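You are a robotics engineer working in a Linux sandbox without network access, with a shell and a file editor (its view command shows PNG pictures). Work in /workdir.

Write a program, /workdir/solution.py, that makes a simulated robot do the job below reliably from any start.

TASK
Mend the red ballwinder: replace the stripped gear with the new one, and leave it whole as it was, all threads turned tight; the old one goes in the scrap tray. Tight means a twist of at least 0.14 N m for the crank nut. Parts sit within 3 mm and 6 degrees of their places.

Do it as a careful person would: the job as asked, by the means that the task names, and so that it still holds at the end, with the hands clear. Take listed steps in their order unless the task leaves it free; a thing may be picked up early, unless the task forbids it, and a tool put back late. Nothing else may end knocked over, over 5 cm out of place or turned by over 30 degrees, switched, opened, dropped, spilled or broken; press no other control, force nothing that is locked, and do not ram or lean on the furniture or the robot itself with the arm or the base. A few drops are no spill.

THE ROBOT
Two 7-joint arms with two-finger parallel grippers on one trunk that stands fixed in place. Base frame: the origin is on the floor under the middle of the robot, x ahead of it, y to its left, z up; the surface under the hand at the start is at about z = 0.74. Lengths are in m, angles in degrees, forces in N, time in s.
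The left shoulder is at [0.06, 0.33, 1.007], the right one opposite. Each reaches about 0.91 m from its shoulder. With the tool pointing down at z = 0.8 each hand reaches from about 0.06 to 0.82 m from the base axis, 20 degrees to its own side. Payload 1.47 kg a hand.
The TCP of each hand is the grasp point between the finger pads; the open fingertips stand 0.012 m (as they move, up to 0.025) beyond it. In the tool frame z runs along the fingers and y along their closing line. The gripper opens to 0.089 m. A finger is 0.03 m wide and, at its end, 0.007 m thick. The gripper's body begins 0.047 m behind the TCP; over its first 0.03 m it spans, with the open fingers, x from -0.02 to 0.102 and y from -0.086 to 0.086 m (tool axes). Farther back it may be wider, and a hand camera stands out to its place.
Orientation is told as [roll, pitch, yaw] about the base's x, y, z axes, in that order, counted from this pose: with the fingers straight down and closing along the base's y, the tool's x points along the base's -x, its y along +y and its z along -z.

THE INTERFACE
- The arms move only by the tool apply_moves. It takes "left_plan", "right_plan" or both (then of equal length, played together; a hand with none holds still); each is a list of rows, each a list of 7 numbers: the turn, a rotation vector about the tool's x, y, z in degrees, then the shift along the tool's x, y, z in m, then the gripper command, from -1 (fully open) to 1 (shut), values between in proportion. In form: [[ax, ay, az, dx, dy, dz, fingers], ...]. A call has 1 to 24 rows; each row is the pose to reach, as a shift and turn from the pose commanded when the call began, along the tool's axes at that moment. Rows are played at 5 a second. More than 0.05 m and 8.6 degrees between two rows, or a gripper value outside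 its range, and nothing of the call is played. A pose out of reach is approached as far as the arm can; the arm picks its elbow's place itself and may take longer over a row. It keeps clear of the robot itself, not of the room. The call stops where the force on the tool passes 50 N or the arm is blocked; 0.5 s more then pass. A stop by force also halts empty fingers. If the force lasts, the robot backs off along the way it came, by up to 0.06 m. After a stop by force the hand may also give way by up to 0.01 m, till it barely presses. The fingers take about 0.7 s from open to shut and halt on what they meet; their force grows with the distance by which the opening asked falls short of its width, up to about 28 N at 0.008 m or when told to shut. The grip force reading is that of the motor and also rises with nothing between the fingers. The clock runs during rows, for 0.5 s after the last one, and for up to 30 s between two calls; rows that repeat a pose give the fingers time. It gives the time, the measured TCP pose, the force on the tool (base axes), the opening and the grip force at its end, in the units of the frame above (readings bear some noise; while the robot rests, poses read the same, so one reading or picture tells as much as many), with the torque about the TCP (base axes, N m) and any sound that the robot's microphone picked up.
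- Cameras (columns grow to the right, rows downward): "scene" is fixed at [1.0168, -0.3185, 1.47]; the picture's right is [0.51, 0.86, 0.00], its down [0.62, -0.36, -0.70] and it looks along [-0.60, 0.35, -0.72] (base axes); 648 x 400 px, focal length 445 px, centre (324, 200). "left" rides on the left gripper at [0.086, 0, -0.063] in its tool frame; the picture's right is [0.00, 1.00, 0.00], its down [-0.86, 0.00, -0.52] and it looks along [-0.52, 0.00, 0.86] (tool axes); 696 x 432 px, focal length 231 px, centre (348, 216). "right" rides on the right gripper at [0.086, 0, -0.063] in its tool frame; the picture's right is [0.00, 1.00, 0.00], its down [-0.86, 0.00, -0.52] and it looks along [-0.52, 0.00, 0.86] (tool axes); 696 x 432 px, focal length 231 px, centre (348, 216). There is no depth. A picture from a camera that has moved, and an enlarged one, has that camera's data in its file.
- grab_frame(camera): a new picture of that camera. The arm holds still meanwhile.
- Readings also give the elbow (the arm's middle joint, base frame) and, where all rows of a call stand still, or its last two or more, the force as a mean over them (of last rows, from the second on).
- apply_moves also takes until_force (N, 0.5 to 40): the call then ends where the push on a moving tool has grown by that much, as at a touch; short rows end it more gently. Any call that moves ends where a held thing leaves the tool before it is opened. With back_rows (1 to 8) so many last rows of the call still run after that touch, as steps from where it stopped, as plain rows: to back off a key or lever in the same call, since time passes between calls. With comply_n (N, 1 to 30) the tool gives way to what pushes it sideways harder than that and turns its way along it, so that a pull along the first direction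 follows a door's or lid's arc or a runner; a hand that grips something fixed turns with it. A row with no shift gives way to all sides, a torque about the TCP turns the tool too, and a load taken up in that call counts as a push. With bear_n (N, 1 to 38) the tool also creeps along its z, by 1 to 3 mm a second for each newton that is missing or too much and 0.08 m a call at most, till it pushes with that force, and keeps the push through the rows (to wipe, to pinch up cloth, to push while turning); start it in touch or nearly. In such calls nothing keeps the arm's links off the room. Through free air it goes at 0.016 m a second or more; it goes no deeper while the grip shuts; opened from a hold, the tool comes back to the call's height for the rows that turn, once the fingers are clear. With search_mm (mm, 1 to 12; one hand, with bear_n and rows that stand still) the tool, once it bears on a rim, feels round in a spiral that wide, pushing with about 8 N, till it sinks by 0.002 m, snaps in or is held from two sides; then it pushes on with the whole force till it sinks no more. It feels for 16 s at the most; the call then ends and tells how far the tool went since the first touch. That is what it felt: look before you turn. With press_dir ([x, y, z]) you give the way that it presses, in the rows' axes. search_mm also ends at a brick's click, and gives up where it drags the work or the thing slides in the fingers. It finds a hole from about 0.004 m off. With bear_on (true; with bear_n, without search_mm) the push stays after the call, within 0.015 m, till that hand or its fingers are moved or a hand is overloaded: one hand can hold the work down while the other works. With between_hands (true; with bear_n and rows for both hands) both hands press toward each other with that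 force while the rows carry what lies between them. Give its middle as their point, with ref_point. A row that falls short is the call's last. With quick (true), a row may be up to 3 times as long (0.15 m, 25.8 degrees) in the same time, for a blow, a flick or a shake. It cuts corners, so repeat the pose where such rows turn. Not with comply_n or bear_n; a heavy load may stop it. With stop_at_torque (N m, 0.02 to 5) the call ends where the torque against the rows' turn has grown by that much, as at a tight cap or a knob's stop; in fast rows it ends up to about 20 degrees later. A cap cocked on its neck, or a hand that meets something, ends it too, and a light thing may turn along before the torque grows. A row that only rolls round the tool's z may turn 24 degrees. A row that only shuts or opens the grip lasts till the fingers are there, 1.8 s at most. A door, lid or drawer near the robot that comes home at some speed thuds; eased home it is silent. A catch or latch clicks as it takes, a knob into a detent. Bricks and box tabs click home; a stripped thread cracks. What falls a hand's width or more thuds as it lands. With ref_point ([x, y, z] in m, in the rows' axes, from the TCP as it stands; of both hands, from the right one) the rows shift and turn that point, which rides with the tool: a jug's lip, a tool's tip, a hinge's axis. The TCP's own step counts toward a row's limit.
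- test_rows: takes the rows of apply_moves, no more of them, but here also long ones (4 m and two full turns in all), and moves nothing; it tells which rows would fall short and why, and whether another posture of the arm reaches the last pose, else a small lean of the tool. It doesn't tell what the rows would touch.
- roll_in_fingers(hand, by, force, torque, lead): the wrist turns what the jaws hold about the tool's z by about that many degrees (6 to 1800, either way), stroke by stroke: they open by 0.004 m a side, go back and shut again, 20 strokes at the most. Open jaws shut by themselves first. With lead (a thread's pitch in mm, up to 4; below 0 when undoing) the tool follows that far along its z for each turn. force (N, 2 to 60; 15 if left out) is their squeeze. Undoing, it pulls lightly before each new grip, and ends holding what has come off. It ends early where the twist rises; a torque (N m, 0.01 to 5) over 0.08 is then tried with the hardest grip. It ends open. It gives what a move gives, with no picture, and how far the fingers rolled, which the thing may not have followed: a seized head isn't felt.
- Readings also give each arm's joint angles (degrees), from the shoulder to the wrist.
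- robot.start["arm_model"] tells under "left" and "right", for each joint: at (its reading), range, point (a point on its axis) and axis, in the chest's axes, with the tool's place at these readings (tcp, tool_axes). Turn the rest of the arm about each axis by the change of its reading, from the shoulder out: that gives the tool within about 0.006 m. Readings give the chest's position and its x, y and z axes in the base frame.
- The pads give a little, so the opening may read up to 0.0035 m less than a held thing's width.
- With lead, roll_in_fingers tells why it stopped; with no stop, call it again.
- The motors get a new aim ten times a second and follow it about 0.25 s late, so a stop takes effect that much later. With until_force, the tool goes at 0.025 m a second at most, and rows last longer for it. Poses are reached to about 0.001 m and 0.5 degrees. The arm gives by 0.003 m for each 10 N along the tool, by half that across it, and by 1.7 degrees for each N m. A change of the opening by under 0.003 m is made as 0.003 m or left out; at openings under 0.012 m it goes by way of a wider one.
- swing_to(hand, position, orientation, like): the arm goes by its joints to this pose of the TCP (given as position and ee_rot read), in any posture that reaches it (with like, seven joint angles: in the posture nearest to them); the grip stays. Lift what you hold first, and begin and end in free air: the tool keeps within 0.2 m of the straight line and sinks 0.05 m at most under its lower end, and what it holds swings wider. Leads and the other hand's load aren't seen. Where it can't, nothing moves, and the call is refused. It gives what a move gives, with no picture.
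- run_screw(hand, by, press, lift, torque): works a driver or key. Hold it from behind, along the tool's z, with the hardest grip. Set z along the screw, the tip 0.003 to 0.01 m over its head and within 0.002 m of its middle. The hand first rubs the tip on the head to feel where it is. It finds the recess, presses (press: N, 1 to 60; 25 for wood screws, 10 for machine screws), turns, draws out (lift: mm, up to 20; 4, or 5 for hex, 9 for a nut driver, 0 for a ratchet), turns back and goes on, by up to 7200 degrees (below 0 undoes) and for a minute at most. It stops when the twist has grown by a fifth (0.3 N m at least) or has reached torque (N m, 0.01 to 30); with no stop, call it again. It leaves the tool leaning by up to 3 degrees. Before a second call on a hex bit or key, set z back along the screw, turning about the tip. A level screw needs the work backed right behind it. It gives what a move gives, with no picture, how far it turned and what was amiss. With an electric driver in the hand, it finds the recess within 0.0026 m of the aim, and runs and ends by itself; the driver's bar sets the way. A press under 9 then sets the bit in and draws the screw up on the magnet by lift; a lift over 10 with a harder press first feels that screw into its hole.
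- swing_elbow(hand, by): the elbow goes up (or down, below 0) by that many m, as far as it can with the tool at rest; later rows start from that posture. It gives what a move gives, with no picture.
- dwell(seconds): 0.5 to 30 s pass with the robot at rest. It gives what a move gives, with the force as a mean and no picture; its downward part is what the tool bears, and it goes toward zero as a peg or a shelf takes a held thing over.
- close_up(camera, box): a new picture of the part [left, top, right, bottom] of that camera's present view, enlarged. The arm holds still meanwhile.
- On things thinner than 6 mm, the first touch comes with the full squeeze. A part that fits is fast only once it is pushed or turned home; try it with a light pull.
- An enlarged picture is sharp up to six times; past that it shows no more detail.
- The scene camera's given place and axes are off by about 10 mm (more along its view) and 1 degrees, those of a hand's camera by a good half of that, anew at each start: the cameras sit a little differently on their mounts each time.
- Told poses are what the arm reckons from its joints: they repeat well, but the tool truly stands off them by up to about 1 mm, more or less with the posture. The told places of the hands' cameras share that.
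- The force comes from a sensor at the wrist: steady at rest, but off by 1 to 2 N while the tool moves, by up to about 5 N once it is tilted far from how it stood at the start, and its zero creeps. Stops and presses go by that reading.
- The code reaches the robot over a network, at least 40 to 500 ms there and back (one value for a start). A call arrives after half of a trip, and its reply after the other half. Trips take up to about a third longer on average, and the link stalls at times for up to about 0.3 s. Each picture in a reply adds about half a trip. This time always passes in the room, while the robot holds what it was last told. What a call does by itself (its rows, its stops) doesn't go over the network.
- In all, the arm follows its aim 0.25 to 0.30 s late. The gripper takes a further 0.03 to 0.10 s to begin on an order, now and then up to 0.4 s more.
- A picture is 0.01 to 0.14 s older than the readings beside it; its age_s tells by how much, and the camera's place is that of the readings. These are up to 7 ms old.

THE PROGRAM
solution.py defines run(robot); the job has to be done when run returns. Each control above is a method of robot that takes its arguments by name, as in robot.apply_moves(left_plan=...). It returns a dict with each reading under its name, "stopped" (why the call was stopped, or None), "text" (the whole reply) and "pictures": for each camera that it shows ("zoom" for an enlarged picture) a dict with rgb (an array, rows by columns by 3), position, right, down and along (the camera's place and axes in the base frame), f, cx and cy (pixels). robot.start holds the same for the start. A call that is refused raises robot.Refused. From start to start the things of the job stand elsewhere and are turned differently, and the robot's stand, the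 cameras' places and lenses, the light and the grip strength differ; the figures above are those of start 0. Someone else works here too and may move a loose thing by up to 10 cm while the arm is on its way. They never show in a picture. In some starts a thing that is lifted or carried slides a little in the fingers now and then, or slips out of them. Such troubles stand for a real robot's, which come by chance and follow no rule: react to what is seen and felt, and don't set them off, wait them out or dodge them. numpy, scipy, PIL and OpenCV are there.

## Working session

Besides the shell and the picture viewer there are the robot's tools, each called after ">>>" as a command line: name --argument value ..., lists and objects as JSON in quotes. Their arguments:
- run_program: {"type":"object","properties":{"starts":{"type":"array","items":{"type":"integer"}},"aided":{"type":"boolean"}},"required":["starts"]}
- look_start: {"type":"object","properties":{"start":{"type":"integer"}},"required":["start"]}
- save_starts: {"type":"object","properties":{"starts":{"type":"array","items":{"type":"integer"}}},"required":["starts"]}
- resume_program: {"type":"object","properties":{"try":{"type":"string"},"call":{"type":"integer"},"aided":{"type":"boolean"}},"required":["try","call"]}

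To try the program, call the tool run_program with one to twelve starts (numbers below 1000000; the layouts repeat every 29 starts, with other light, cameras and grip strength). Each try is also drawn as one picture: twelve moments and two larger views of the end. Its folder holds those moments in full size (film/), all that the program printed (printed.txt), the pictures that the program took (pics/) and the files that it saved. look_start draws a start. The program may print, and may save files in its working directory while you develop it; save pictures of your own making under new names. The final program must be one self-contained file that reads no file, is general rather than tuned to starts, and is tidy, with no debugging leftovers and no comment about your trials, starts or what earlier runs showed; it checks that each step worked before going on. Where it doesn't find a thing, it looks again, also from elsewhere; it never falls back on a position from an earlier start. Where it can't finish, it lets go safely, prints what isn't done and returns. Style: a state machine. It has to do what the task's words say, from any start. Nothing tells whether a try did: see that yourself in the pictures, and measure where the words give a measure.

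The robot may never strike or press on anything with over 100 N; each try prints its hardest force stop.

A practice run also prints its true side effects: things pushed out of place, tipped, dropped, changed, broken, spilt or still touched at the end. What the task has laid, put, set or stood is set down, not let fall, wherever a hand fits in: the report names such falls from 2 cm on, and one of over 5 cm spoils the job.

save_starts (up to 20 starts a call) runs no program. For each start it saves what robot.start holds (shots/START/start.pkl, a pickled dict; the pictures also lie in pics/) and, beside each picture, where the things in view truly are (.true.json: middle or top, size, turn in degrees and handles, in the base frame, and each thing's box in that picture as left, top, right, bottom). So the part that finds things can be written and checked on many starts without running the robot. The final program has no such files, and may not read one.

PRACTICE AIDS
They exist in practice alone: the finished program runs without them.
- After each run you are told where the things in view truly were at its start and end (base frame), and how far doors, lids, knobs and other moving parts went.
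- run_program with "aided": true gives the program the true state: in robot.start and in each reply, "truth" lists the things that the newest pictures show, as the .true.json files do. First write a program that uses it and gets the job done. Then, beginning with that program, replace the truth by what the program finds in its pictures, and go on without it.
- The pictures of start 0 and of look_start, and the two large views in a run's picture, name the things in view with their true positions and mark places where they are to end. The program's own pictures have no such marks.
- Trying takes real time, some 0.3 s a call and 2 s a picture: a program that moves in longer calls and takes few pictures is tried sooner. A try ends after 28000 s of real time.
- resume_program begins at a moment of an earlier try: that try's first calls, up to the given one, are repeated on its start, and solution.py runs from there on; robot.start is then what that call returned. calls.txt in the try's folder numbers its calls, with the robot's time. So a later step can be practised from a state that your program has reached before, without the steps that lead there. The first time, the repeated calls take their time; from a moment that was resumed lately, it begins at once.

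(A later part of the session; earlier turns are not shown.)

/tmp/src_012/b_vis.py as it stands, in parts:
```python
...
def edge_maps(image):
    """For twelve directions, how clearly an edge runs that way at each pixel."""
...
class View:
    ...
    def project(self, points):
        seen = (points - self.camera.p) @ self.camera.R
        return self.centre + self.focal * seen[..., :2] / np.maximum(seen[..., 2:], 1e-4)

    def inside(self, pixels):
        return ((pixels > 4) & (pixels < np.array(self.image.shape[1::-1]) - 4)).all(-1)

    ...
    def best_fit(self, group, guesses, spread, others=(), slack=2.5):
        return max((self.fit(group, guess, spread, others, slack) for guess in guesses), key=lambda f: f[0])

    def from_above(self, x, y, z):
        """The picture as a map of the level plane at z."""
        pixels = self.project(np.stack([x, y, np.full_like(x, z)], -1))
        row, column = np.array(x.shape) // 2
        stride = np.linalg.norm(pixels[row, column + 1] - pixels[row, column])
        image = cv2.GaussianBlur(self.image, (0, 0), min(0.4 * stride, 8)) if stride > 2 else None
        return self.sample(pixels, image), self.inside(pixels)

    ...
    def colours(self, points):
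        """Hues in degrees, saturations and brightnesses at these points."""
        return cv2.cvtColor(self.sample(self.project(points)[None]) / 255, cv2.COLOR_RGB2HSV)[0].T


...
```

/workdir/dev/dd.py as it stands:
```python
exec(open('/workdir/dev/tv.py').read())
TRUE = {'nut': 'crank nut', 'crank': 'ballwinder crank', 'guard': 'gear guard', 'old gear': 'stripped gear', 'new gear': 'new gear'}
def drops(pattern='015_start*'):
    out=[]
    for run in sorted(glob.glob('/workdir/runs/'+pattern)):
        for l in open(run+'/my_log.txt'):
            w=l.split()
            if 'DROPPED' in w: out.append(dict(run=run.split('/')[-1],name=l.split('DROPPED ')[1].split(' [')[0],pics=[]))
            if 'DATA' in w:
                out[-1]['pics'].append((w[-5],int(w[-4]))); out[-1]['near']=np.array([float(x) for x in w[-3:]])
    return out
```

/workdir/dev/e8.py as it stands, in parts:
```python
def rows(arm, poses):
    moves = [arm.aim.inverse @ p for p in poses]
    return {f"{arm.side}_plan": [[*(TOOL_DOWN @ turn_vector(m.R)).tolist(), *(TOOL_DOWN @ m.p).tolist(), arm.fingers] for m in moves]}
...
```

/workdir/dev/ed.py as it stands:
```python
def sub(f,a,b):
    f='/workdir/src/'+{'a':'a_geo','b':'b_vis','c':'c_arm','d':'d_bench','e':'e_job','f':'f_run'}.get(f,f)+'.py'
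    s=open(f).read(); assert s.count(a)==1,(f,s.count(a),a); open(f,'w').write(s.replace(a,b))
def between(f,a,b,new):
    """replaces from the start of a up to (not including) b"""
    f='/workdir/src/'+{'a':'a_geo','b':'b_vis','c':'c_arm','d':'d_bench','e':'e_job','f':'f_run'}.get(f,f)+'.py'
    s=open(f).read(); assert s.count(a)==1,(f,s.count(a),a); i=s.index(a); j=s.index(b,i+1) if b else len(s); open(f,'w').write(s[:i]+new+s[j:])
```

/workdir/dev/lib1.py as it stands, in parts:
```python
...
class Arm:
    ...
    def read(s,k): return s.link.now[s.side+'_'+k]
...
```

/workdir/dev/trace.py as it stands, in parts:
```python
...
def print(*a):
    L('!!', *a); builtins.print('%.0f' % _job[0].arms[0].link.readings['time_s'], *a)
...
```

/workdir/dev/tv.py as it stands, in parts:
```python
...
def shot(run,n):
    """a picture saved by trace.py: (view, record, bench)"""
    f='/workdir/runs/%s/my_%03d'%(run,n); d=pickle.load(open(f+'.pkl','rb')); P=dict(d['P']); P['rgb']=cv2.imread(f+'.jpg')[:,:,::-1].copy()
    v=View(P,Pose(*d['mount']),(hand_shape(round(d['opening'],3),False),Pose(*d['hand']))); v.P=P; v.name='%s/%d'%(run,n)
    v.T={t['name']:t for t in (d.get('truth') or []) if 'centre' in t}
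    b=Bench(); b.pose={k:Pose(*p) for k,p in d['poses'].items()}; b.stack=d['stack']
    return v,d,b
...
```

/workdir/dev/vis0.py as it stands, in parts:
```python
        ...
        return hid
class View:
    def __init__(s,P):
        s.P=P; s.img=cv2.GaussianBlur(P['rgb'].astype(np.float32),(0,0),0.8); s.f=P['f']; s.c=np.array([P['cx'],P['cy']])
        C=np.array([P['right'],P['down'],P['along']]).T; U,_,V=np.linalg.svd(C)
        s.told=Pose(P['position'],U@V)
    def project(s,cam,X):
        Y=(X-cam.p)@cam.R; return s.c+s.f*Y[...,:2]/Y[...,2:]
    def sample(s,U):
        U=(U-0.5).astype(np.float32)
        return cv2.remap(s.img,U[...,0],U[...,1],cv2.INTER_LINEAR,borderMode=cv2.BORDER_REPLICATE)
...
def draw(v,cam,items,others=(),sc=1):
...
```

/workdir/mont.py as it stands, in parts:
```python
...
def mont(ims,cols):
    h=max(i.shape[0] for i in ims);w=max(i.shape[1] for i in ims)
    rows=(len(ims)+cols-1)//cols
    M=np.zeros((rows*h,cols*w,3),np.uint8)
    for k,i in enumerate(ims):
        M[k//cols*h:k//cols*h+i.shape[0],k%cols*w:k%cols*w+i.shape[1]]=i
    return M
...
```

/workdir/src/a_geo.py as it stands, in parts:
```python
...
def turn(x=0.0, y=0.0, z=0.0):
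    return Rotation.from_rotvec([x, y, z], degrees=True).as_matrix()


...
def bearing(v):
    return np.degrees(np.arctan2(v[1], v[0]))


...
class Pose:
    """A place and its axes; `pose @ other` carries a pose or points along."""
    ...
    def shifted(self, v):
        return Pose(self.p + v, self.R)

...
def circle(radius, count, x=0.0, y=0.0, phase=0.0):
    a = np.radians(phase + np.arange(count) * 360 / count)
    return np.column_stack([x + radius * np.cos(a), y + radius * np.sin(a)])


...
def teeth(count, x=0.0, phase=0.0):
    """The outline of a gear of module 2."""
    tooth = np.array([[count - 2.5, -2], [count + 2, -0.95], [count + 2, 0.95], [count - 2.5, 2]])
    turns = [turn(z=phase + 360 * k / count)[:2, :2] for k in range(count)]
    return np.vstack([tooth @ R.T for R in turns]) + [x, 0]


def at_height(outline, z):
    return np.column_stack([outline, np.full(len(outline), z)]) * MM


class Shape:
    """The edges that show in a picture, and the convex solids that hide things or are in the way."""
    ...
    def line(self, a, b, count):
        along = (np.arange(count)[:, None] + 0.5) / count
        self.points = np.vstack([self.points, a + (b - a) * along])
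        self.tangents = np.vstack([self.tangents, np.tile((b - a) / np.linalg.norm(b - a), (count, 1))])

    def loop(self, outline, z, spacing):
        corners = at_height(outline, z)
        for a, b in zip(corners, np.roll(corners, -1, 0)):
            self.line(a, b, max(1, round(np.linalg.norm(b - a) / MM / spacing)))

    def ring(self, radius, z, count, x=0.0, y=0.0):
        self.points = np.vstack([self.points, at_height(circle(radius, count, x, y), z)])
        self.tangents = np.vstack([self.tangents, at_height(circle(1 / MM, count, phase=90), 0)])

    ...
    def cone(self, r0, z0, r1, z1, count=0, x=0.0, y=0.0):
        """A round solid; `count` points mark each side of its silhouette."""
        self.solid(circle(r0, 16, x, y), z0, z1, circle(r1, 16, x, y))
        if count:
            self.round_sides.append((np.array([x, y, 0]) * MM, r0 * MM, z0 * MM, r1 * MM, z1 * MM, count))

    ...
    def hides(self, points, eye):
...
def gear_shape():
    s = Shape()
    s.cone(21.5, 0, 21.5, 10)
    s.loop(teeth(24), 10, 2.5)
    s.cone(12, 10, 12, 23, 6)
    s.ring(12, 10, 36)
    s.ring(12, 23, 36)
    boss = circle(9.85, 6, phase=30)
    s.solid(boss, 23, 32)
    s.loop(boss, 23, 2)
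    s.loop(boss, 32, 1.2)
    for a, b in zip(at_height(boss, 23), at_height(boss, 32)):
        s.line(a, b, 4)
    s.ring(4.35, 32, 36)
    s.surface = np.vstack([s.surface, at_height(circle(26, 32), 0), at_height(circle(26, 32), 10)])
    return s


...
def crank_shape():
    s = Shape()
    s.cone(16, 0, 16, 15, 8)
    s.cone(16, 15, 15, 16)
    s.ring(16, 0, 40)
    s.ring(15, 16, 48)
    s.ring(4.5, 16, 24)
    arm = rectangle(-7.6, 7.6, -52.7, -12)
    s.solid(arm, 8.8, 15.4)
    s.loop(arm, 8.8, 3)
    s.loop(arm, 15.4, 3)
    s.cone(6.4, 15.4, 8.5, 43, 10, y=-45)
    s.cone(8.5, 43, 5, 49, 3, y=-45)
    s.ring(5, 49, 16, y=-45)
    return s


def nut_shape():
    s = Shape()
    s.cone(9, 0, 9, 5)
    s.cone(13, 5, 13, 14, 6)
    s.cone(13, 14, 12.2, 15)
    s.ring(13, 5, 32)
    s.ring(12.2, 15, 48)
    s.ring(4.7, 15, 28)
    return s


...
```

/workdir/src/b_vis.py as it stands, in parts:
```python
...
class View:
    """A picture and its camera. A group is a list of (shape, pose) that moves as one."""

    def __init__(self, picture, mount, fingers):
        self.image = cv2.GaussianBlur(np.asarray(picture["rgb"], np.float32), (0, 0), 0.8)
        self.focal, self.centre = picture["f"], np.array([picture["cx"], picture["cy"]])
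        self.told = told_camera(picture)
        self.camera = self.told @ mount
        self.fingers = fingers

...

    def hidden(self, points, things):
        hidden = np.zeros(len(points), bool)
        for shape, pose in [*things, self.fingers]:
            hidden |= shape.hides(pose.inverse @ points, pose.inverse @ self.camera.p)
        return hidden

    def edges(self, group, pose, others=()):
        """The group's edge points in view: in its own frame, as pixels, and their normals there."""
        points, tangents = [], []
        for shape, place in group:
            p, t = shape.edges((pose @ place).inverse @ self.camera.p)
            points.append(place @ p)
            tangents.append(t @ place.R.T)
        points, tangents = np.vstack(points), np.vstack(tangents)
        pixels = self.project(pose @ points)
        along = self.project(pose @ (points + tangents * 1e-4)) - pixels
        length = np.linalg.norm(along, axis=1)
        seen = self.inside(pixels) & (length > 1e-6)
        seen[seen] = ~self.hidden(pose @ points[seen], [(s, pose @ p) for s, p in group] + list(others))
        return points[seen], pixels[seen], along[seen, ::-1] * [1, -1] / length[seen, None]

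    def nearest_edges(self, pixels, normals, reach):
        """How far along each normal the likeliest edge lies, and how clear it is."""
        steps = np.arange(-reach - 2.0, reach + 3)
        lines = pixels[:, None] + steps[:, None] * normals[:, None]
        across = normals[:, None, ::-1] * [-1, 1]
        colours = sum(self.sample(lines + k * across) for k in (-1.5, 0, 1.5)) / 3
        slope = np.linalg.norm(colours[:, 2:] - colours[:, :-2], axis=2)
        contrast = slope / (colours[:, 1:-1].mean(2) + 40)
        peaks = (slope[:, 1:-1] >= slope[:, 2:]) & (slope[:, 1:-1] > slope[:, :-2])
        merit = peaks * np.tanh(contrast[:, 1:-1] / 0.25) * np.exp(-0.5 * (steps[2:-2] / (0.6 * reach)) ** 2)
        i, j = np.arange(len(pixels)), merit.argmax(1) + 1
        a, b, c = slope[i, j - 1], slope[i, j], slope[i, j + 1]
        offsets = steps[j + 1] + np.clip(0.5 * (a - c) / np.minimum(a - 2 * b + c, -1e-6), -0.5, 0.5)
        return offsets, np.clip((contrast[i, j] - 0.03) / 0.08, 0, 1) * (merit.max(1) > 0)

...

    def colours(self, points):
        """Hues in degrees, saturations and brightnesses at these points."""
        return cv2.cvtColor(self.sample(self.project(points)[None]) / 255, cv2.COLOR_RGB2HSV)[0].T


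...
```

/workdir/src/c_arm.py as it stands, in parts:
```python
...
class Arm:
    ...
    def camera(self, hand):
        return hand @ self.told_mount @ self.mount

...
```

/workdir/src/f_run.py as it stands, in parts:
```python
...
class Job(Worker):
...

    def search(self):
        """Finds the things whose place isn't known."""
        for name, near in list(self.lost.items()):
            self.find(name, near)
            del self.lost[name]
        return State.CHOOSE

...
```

```bash
cd /workdir && mkdir -p dev/old/src_015 && cp src/*.py dev/old/src_015/ && python3 - <<'E'
exec(open('dev/ed.py').read())
# models
sub('a',"""    s.surface = np.vstack([s.surface, at_height(circle(26, 32), 0), at_height(circle(26, 32), 10)])
""","""    s.cone(26.4, 0, 26.4, 1)
    s.loop(teeth(24), 0, 5)
    s.ring(4.35, 0, 16)
    s.surface = np.vstack([s.surface, at_height(circle(26, 32), 10)])
""")
sub('a',"""    s.ring(4.5, 16, 24)
    arm =""","""    s.ring(4.5, 16, 24)
    s.loop(circle(10.6, 6, phase=30), 0, 3)
    arm =""")
sub('a',"""    s.loop(arm, 15.4, 3)
""","""    s.loop(arm, 15.4, 3)
    for a, b in zip(at_height(arm[:2], 8.8), at_height(arm[:2], 15.4)):
        s.line(a, b, 3)
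""")
sub('a',"""    s.cone(9, 0, 9, 5)
""","""    s.cone(9, 0, 9, 3, 2)
    s.cone(9, 3, 13, 5)
    s.ring(9, 0, 32)
    s.ring(4.7, 0, 20)
""")
between('b',"    def search(self","    def colours(self",'''    def search(self, group, tint, rests, centre, half, cell):
        """Slides a group, lying in each of its rests, over a square round `centre`; gives poses, the best first."""
        body = np.vstack([place @ shape.surface for shape, place in group])
        n = int(half / cell)
        rim = int((np.linalg.norm(body, axis=1).max() + max(np.linalg.norm(r.p[:2]) for r in rests)) / cell) + 3
        ticks = np.arange(-n - rim, n + rim + 1) * cell
        x, y = np.meshgrid(ticks + centre[0], ticks + centre[1])

        @functools.cache
        def maps(level):
            image, seen = self.from_above(x, y, centre[2] + level * 2 * cell)
            return [m * seen for m in (*edge_maps(image), has_tint(image, tint).astype(np.float32))]

        def mean_along(points, layers):
            total = np.zeros((2 * n + 1,) * 2, np.float32)
            cells = np.rint(points / [cell, cell, 2 * cell]).astype(int) + [rim, rim, 0]
            for (column, row, level), layer in zip(cells.tolist(), layers):
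                total += maps(level)[layer][row:row + 2 * n + 1, column:column + 2 * n + 1]
            return total / len(points)

        found, eye = [], self.camera.p - centre
        for rest in rests:
            points, tangents = group_edges(group, rest.inverse @ eye)
            points, tangents = rest @ some_of(points, 120), some_of(tangents, 120) @ rest.R.T
            directions = np.rint(bearing((tangents - np.outer(tangents[:, 2], eye / eye[2])).T) / 15).astype(int)
            score = mean_along(points, directions % 12) * (0.5 + mean_along(rest @ some_of(body, 24), [12] * 24))
            for _ in range(1 + 40 // (len(rests) + 7)):
                _, best, _, (column, row) = cv2.minMaxLoc(score)
                found.append((best, rest.shifted(centre + np.array([column - n, row - n, 0]) * cell)))
                cv2.circle(score, (column, row), max(3, n // 12), 0, -1)
        return [pose for _, pose in sorted(found, key=lambda f: -f[0])]

''')
sub('b','''class View:
''','''def has_tint(rgb, tint):
    """A tint gives the ranges of a colour's redness and yellowness, as logarithms of red/green and green/blue."""
    shares = -np.diff(np.log(rgb + 8))
    return ((shares > np.array(tint)[:, 0]) & (shares < np.array(tint)[:, 1])).all(-1)


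def some_of(rows, count):
    return rows[np.linspace(0, len(rows) - 1, min(count, len(rows))).astype(int)]


def distinct(poses, count, shift, angle=180):
    """The first poses that differ from one another by a shift or an angle."""
    kept = []
    for pose in poses:
        if len(kept) < count and all(np.linalg.norm(pose.p - other.p) > shift or pose.gap(other)[1] > angle
                                     for other in kept):
            kept.append(pose)
    return kept


def group_edges(group, eye):
    """The edge points that show from `eye` and their directions. A group is a list of (shape, pose)."""
    edges = [(place, *shape.edges(place.inverse @ eye)) for shape, place in group]
    points = np.vstack([place @ p for place, p, _ in edges])
    tangents = np.vstack([t @ place.R.T for place, _, t in edges])
    shown = ~hidden(points, eye, group)
    return points[shown], tangents[shown]


def hidden(points, eye, things):
    covered = np.zeros(len(points), bool)
    for shape, pose in things:
        covered |= shape.hides(pose.inverse @ points, pose.inverse @ eye)
    return covered


class View:
''')
sub('b','"""A picture and its camera. A group is a list of (shape, pose) that moves as one."""','"""A picture and its camera."""')
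between('b',"    def hidden(self","    def nearest_edges",'''    def edges(self, group, pose, others=()):
        """The group's edge points in view: in its own frame, as pixels, and their normals there."""
        points, tangents = group_edges(group, pose.inverse @ self.camera.p)
        pixels = self.project(pose @ points)
        along = self.project(pose @ (points + tangents * 1e-4)) - pixels
        length = np.linalg.norm(along, axis=1)
        seen = self.inside(pixels) & (length > 1e-6)
        seen[seen] = ~hidden(pose @ points[seen], self.camera.p, [*others, self.fingers])
        return points[seen], pixels[seen], along[seen, ::-1] * [1, -1] / length[seen, None]

''')
E
cat > dev/t21.py <<'E'
exec(open('/workdir/dev/dd.py').read())
YELLOW=((0,.7),(.52,3)); BRONZE=((.1,.42),(.37,.62)); GREY=((-.2,.15),(-.25,.19))
TINT={'nut':YELLOW,'guard':YELLOW,'crank':GREY,'new gear':GREY,'old gear':BRONZE}
def lying(k,turns): return [Pose(-R@k.middle*[1,1,0]-(k.shape.surface@R[2]).min()*UP,R) for R in turns]
def spun(lean,step,span=360): return [turn(z=y)@lean for y in np.arange(0,span,step)]
def anyway(azim,upto=166):
    out=[]
    for p in range(15,upto,15):
        for a in azim or np.linspace(0,360,int(round(24*np.sin(np.radians(p)))),endpoint=False): out+=spun(turn(x=p)@turn(z=a),15)
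    return out
I=np.eye(3)
REST={'nut':[I,turn(x=180)]+spun(turn(x=90),10),'guard':spun(I,4),'new gear':spun(I,5,15),
 'crank':sum([spun(R,6) for R in (turn(x=13.5),turn(x=-147),turn(x=9)@turn(y=92),turn(x=9)@turn(y=-92))],[])}
ANY={'nut':anyway([0]),'guard':anyway(None,76),'new gear':anyway([0,5,10]),'crank':anyway(None)}
REST={n:lying(KINDS[n],t) for n,t in REST.items()}; ANY={n:lying(KINDS[n],t) for n,t in ANY.items()}
if __name__=='__main__':
  D=drops(); ims=[]; rng=np.random.default_rng(0)
  for d in D:
    nm=d['name']; k=KINDS[nm]; g=[(k.shape,Pose())]
    if nm not in sys.argv[1:]: continue
    for kind,n in d['pics']:
        if kind!='close': continue
        v,r,b=shot(d['run'],n); t=v.T.get(TRUE[nm])
        if not t: continue
        c=np.array(t['centre']); ray=c+rng.normal(0,.004,3)-v.camera.p; row=[]; best=(0,None)
        for rests,cell in ((REST[nm],k.radius/30),(ANY[nm],k.radius/18)):
            t0=time.time(); G=[]
            for s in (0,.022,.045,.066):
                ce=v.camera.p+ray*(TABLE+s+k.middle[2]-v.camera.p[2])/ray[2]; ce[2]=TABLE+s
                G+=distinct(v.search(g,TINT[nm],rests,ce,.02,cell),3 if rests is REST[nm] else 12,.006,12)
            m,p=v.best_fit(g,G,k.spread,slack=4); m,p=v.fit(g,p,k.spread)
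            row.append('%.2f err %.1f tilt %.0f/%d %.1fs'%(m,np.linalg.norm(p@((k.shape.surface.min(0)+k.shape.surface.max(0))/2)-c)*1000,p.tilt,t['tilt'],time.time()-t0))
            best=max(best,(m,p),key=lambda f:f[0])
            if m>.66: break
        print(v.name,nm,' | '.join(row),flush=True)
        if t['tilt']>15: ims.append(draw(v,g,best[1],txt='%.2f'%best[0])[:,110:590])
  if ims: cv2.imwrite('/tmp/m.png',mont(ims[:12],4))
E
python3 dev/t21.py nut
```

```text
015_start11/49 nut 0.79 err 0.6 tilt 1/0 0.8s
015_start11/52 nut 0.77 err 1.6 tilt 2/0 0.8s
015_start13/49 nut 0.75 err 0.8 tilt 2/0 0.8s
015_start13/52 nut 0.74 err 0.9 tilt 2/0 0.8s
015_start15/49 nut 0.74 err 0.4 tilt 1/0 0.8s
015_start15/52 nut 0.64 err 1.8 tilt 3/0 0.8s | 0.65 err 1.9 tilt 3/0 1.2s
015_start17/52 nut 0.60 err 12.5 tilt 175/180 0.8s | 0.60 err 12.8 tilt 175/180 1.2s
015_start17/55 nut 0.62 err 11.2 tilt 175/180 0.8s | 0.62 err 8.9 tilt 176/180 1.2s
015_start2/49 nut 0.68 err 1.6 tilt 91/90 0.8s
015_start2/52 nut 0.66 err 1.7 tilt 89/90 0.8s
015_start4/49 nut 0.76 err 1.2 tilt 1/0 0.8s
015_start4/52 nut 0.74 err 2.2 tilt 1/0 0.8s
015_start5/49 nut 0.66 err 12.0 tilt 176/180 0.8s | 0.65 err 11.8 tilt 178/180 1.2s
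015_start5/52 nut 0.74 err 16.0 tilt 173/180 0.8s
015_start6/49 nut 0.78 err 1.7 tilt 2/0 0.7s
015_start6/52 nut 0.74 err 1.7 tilt 1/0 0.8s
015_start7/46 nut 0.45 err 3.3 tilt 87/90 0.7s | 0.43 err 17.4 tilt 158/90 1.2s
015_start7/49 nut 0.52 err 7.8 tilt 85/90 0.8s | 0.52 err 7.3 tilt 85/90 1.2s
015_start9/49 nut 0.81 err 0.4 tilt 1/0 0.8s
015_start9/52 nut 0.73 err 1.9 tilt 2/0 0.8s
```

View /tmp/m.png

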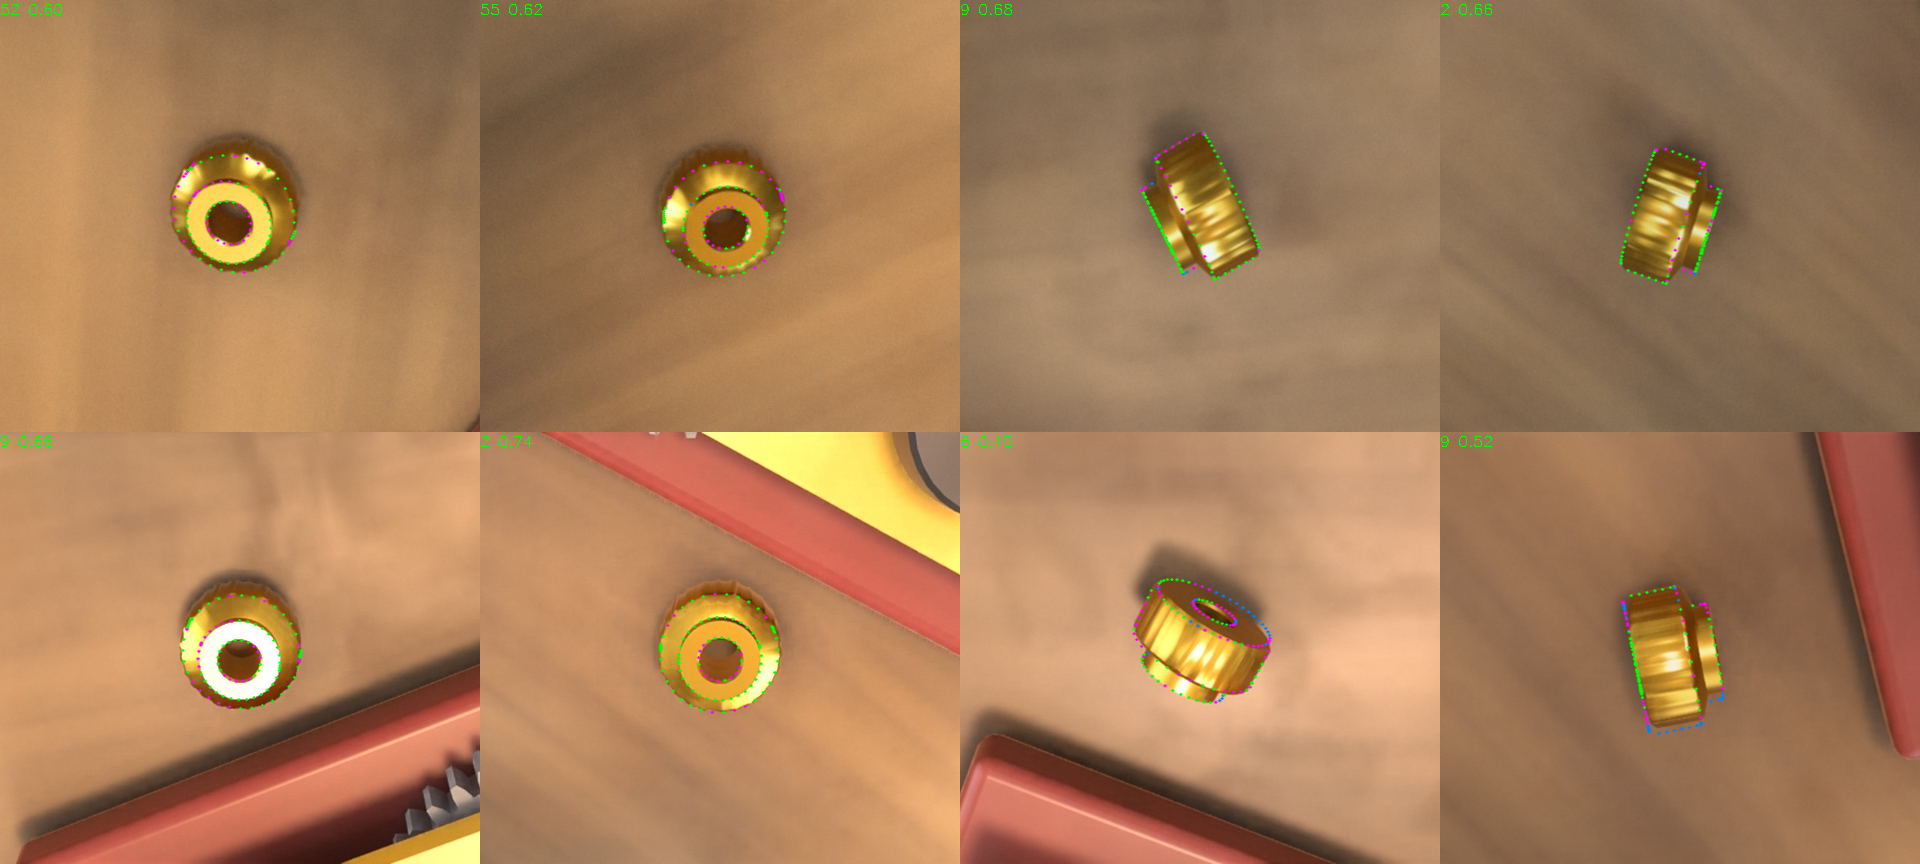

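```bash
cd /workdir && cat > /tmp/a.py <<'E'
__name__='x'
exec(open('/workdir/dev/t21.py').read())
V=[]
for run,n in [('17',52),('17',55),('5',49),('5',52),('2',49),('2',52),('7',46),('7',49),('13',49),('13',52),('6',49),('6',52)]:
    v,r,b=shot('015_start'+run,n); t=v.T['crank nut']; c=np.array([*t['centre'][:2],TABLE]); k=KINDS['nut']; g=[(k.shape,Pose())]
    m,p=v.best_fit(g,distinct(v.search(g,YELLOW,REST['nut'],c,.005,.0006),3,.006,12),ON_TABLE); V.append((v,p))
def shape(rc=8.5,rh=4.7,zc=3,zr=5,rr=13,r9=9,rt=12.2,rh2=4.7):
    s=Shape(); s.cone(r9,0.5,r9,zc,2); s.cone(r9,zc,rr,zr); s.ring(rc,0,32); s.ring(rh,0,20)
    s.cone(rr,zr,rr,14,6); s.cone(rr,14,rt,15); s.ring(rr,zr,32); s.ring(rt,15,48); s.ring(rh2,15,28); return s
def ev(**k):
    s=shape(**k); return np.array([v.fit([(s,Pose())],p,(2,2,.01,1,1,3),slack=.9)[0] for v,p in V])
cur=dict(rc=8.5,rh=4.7,zc=3,zr=5,rr=13,r9=9,rt=12.2,rh2=4.7)
for it in range(2):
  for key,vals in dict(rc=(8.1,8.2,8.3,8.4,8.5,8.6,8.7),rh=(4.2,4.3,4.4,4.5,4.6,4.7,4.8,4.9),zr=(4.6,5,5.3,5.6,6),zc=(2.5,3,3.5,4),rr=(12.7,12.85,13,13.1),r9=(8.5,8.75,9),rt=(12,12.1,12.2,12.3,12.4),rh2=(4.5,4.6,4.7,4.8)).items():
    sc=[ev(**{**cur,key:x}).mean() for x in vals]; cur[key]=vals[int(np.argmax(sc))]
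    if it: print(key,dict(zip(vals,np.round(sc,3).tolist())))
print(cur,ev(**cur).round(2))
s=shape(**cur); print([round((v.fit([(s,Pose())],p,LOOSE)[1].p-p.p)[2]*1000,1).item() for v,p in V])
E
python3 /tmp/a.py; python3 dev/t21.py crank guard "new gear"
```

```text
rc {8.1: 0.668, 8.2: 0.69, 8.3: 0.712, 8.4: 0.726, 8.5: 0.727, 8.6: 0.718, 8.7: 0.699}
rh {4.2: 0.693, 4.3: 0.694, 4.4: 0.699, 4.5: 0.707, 4.6: 0.716, 4.7: 0.725, 4.8: 0.727, 4.9: 0.725}
zr {4.6: 0.717, 5: 0.728, 5.3: 0.727, 5.6: 0.72, 6: 0.712}
zc {2.5: 0.732, 3: 0.731, 3.5: 0.73, 4: 0.728}
rr {12.7: 0.728, 12.85: 0.732, 13: 0.714, 13.1: 0.69}
r9 {8.5: 0.732, 8.75: 0.72, 9: 0.715}
rt {12: 0.687, 12.1: 0.716, 12.2: 0.732, 12.3: 0.725, 12.4: 0.697}
rh2 {4.5: 0.694, 4.6: 0.706, 4.7: 0.723, 4.8: 0.732}
{'rc': 8.5, 'rh': 4.8, 'zc': 2.5, 'zr': 5, 'rr': 12.85, 'r9': 8.5, 'rt': 12.2, 'rh2': 4.8} [0.68 0.66 0.71 0.66 0.76 0.71 0.78 0.64 0.82 0.77 0.81 0.77]
[-0.6, -3.3, -2.2, -4.8, -0.6, -0.2, 0.3, 2.6, 0.1, -0.4, 0.8, 1.3]
015_start11/58 crank 0.54 err 22.0 tilt 91/90 1.3s | 0.50 err 16.3 tilt 83/90 12.9s
015_start11/61 crank 0.66 err 0.6 tilt 90/90 1.3s
015_start11/67 guard 0.90 err 0.9 tilt 0/0 0.3s
015_start11/70 guard 0.88 err 0.9 tilt 0/0 0.3s
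015_start11/75 new gear 0.71 err 0.7 tilt 0/0 0.4s
015_start11/78 new gear 0.70 err 0.2 tilt 0/0 0.4s
015_start13/58 crank 0.75 err 1.8 tilt 147/147 1.3s
015_start13/61 crank 0.80 err 1.3 tilt 147/147 1.3s
015_start13/67 guard 0.92 err 0.7 tilt 0/180 0.2s
015_start13/70 guard 0.88 err 0.9 tilt 0/180 0.2s
015_start13/75 new gear 0.85 err 0.9 tilt 0/0 0.3s
015_start13/78 new gear 0.85 err 0.7 tilt 0/0 0.3s
015_start14/55 new gear 0.66 err 1.6 tilt 0/0 0.3s | 0.32 err 3.5 tilt 8/0 3.2s
015_start14/58 new gear 0.64 err 1.0 tilt 0/0 0.3s | 0.72 err 21.3 tilt 179/0 2.9s
015_start15/57 crank 0.57 err 0.9 tilt 6/6 1.2s | 0.60 err 58.5 tilt 86/6 12.5s
015_start15/60 crank 0.42 err 11.3 tilt 21/6 1.3s | 0.45 err 22.1 tilt 7/6 13.3s
015_start15/66 new gear 0.73 err 0.6 tilt 0/0 0.4s
015_start15/69 new gear 0.70 err 0.8 tilt 0/0 0.4s
015_start17/61 crank 0.74 err 3.5 tilt 147/147 1.4s
015_start17/64 crank 0.77 err 1.3 tilt 147/147 1.3s
015_start17/69 guard 0.89 err 1.4 tilt 1/0 0.3s
015_start17/72 guard 0.87 err 0.9 tilt 0/0 0.3s
015_start17/78 new gear 0.69 err 0.8 tilt 0/0 0.3s
015_start17/81 new gear 0.67 err 1.4 tilt 0/0 0.3s
015_start2/58 crank 0.71 err 1.6 tilt 91/92 1.3s
015_start2/61 crank 0.64 err 0.6 tilt 91/92 1.3s | 0.64 err 0.6 tilt 91/92 12.9s
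015_start2/67 guard 0.54 err 28.3 tilt 5/44 0.3s | 0.93 err 0.6 tilt 45/44 3.4s
015_start2/70 guard 0.47 err 5.2 tilt 1/44 0.3s | 0.92 err 1.0 tilt 44/44 3.4s
015_start4/57 crank 0.80 err 1.0 tilt 20/20 1.3s
015_start4/60 crank 0.68 err 0.6 tilt 20/20 1.3s
015_start4/65 new gear 0.78 err 1.5 tilt 0/0 0.4s
015_start4/68 new gear 0.74 err 1.4 tilt 0/0 0.4s
015_start5/58 crank 0.62 err 3.2 tilt 96/92 1.4s | 0.47 err 41.9 tilt 97/92 13.6s
015_start5/61 crank 0.72 err 1.1 tilt 92/92 1.4s
015_start5/66 guard 0.86 err 0.8 tilt 0/0 0.3s
015_start5/69 guard 0.73 err 1.1 tilt 7/0 0.3s
015_start5/74 new gear 0.83 err 0.7 tilt 0/0 0.4s
015_start5/77 new gear 0.83 err 0.6 tilt 0/0 0.4s
015_start6/57 crank 0.75 err 1.0 tilt 91/92 1.3s
015_start6/60 crank 0.72 err 1.3 tilt 92/92 1.3s
015_start6/66 guard 0.87 err 0.8 tilt 11/11 0.3s
015_start6/69 guard 0.92 err 1.1 tilt 11/11 0.3s
015_start7/55 crank 0.47 err 18.6 tilt 87/88 1.3s | 0.72 err 0.6 tilt 88/88 12.7s
015_start7/58 crank 0.54 err 23.3 tilt 91/88 1.2s | 0.46 err 65.7 tilt 91/88 12.5s
015_start7/65 new gear 0.85 err 0.4 tilt 0/0 0.3s
015_start7/68 new gear 0.84 err 0.4 tilt 0/0 0.3s
015_start9/57 crank 0.43 err 38.6 tilt 90/5 1.3s | 0.59 err 59.9 tilt 90/5 12.4s
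015_start9/60 crank 0.48 err 1.0 tilt 5/5 1.2s | 0.42 err 36.1 tilt 5/5 12.7s
015_start9/66 new gear 0.67 err 1.5 tilt 0/0 0.4s
015_start9/69 new gear 0.67 err 1.6 tilt 0/0 0.4s
```

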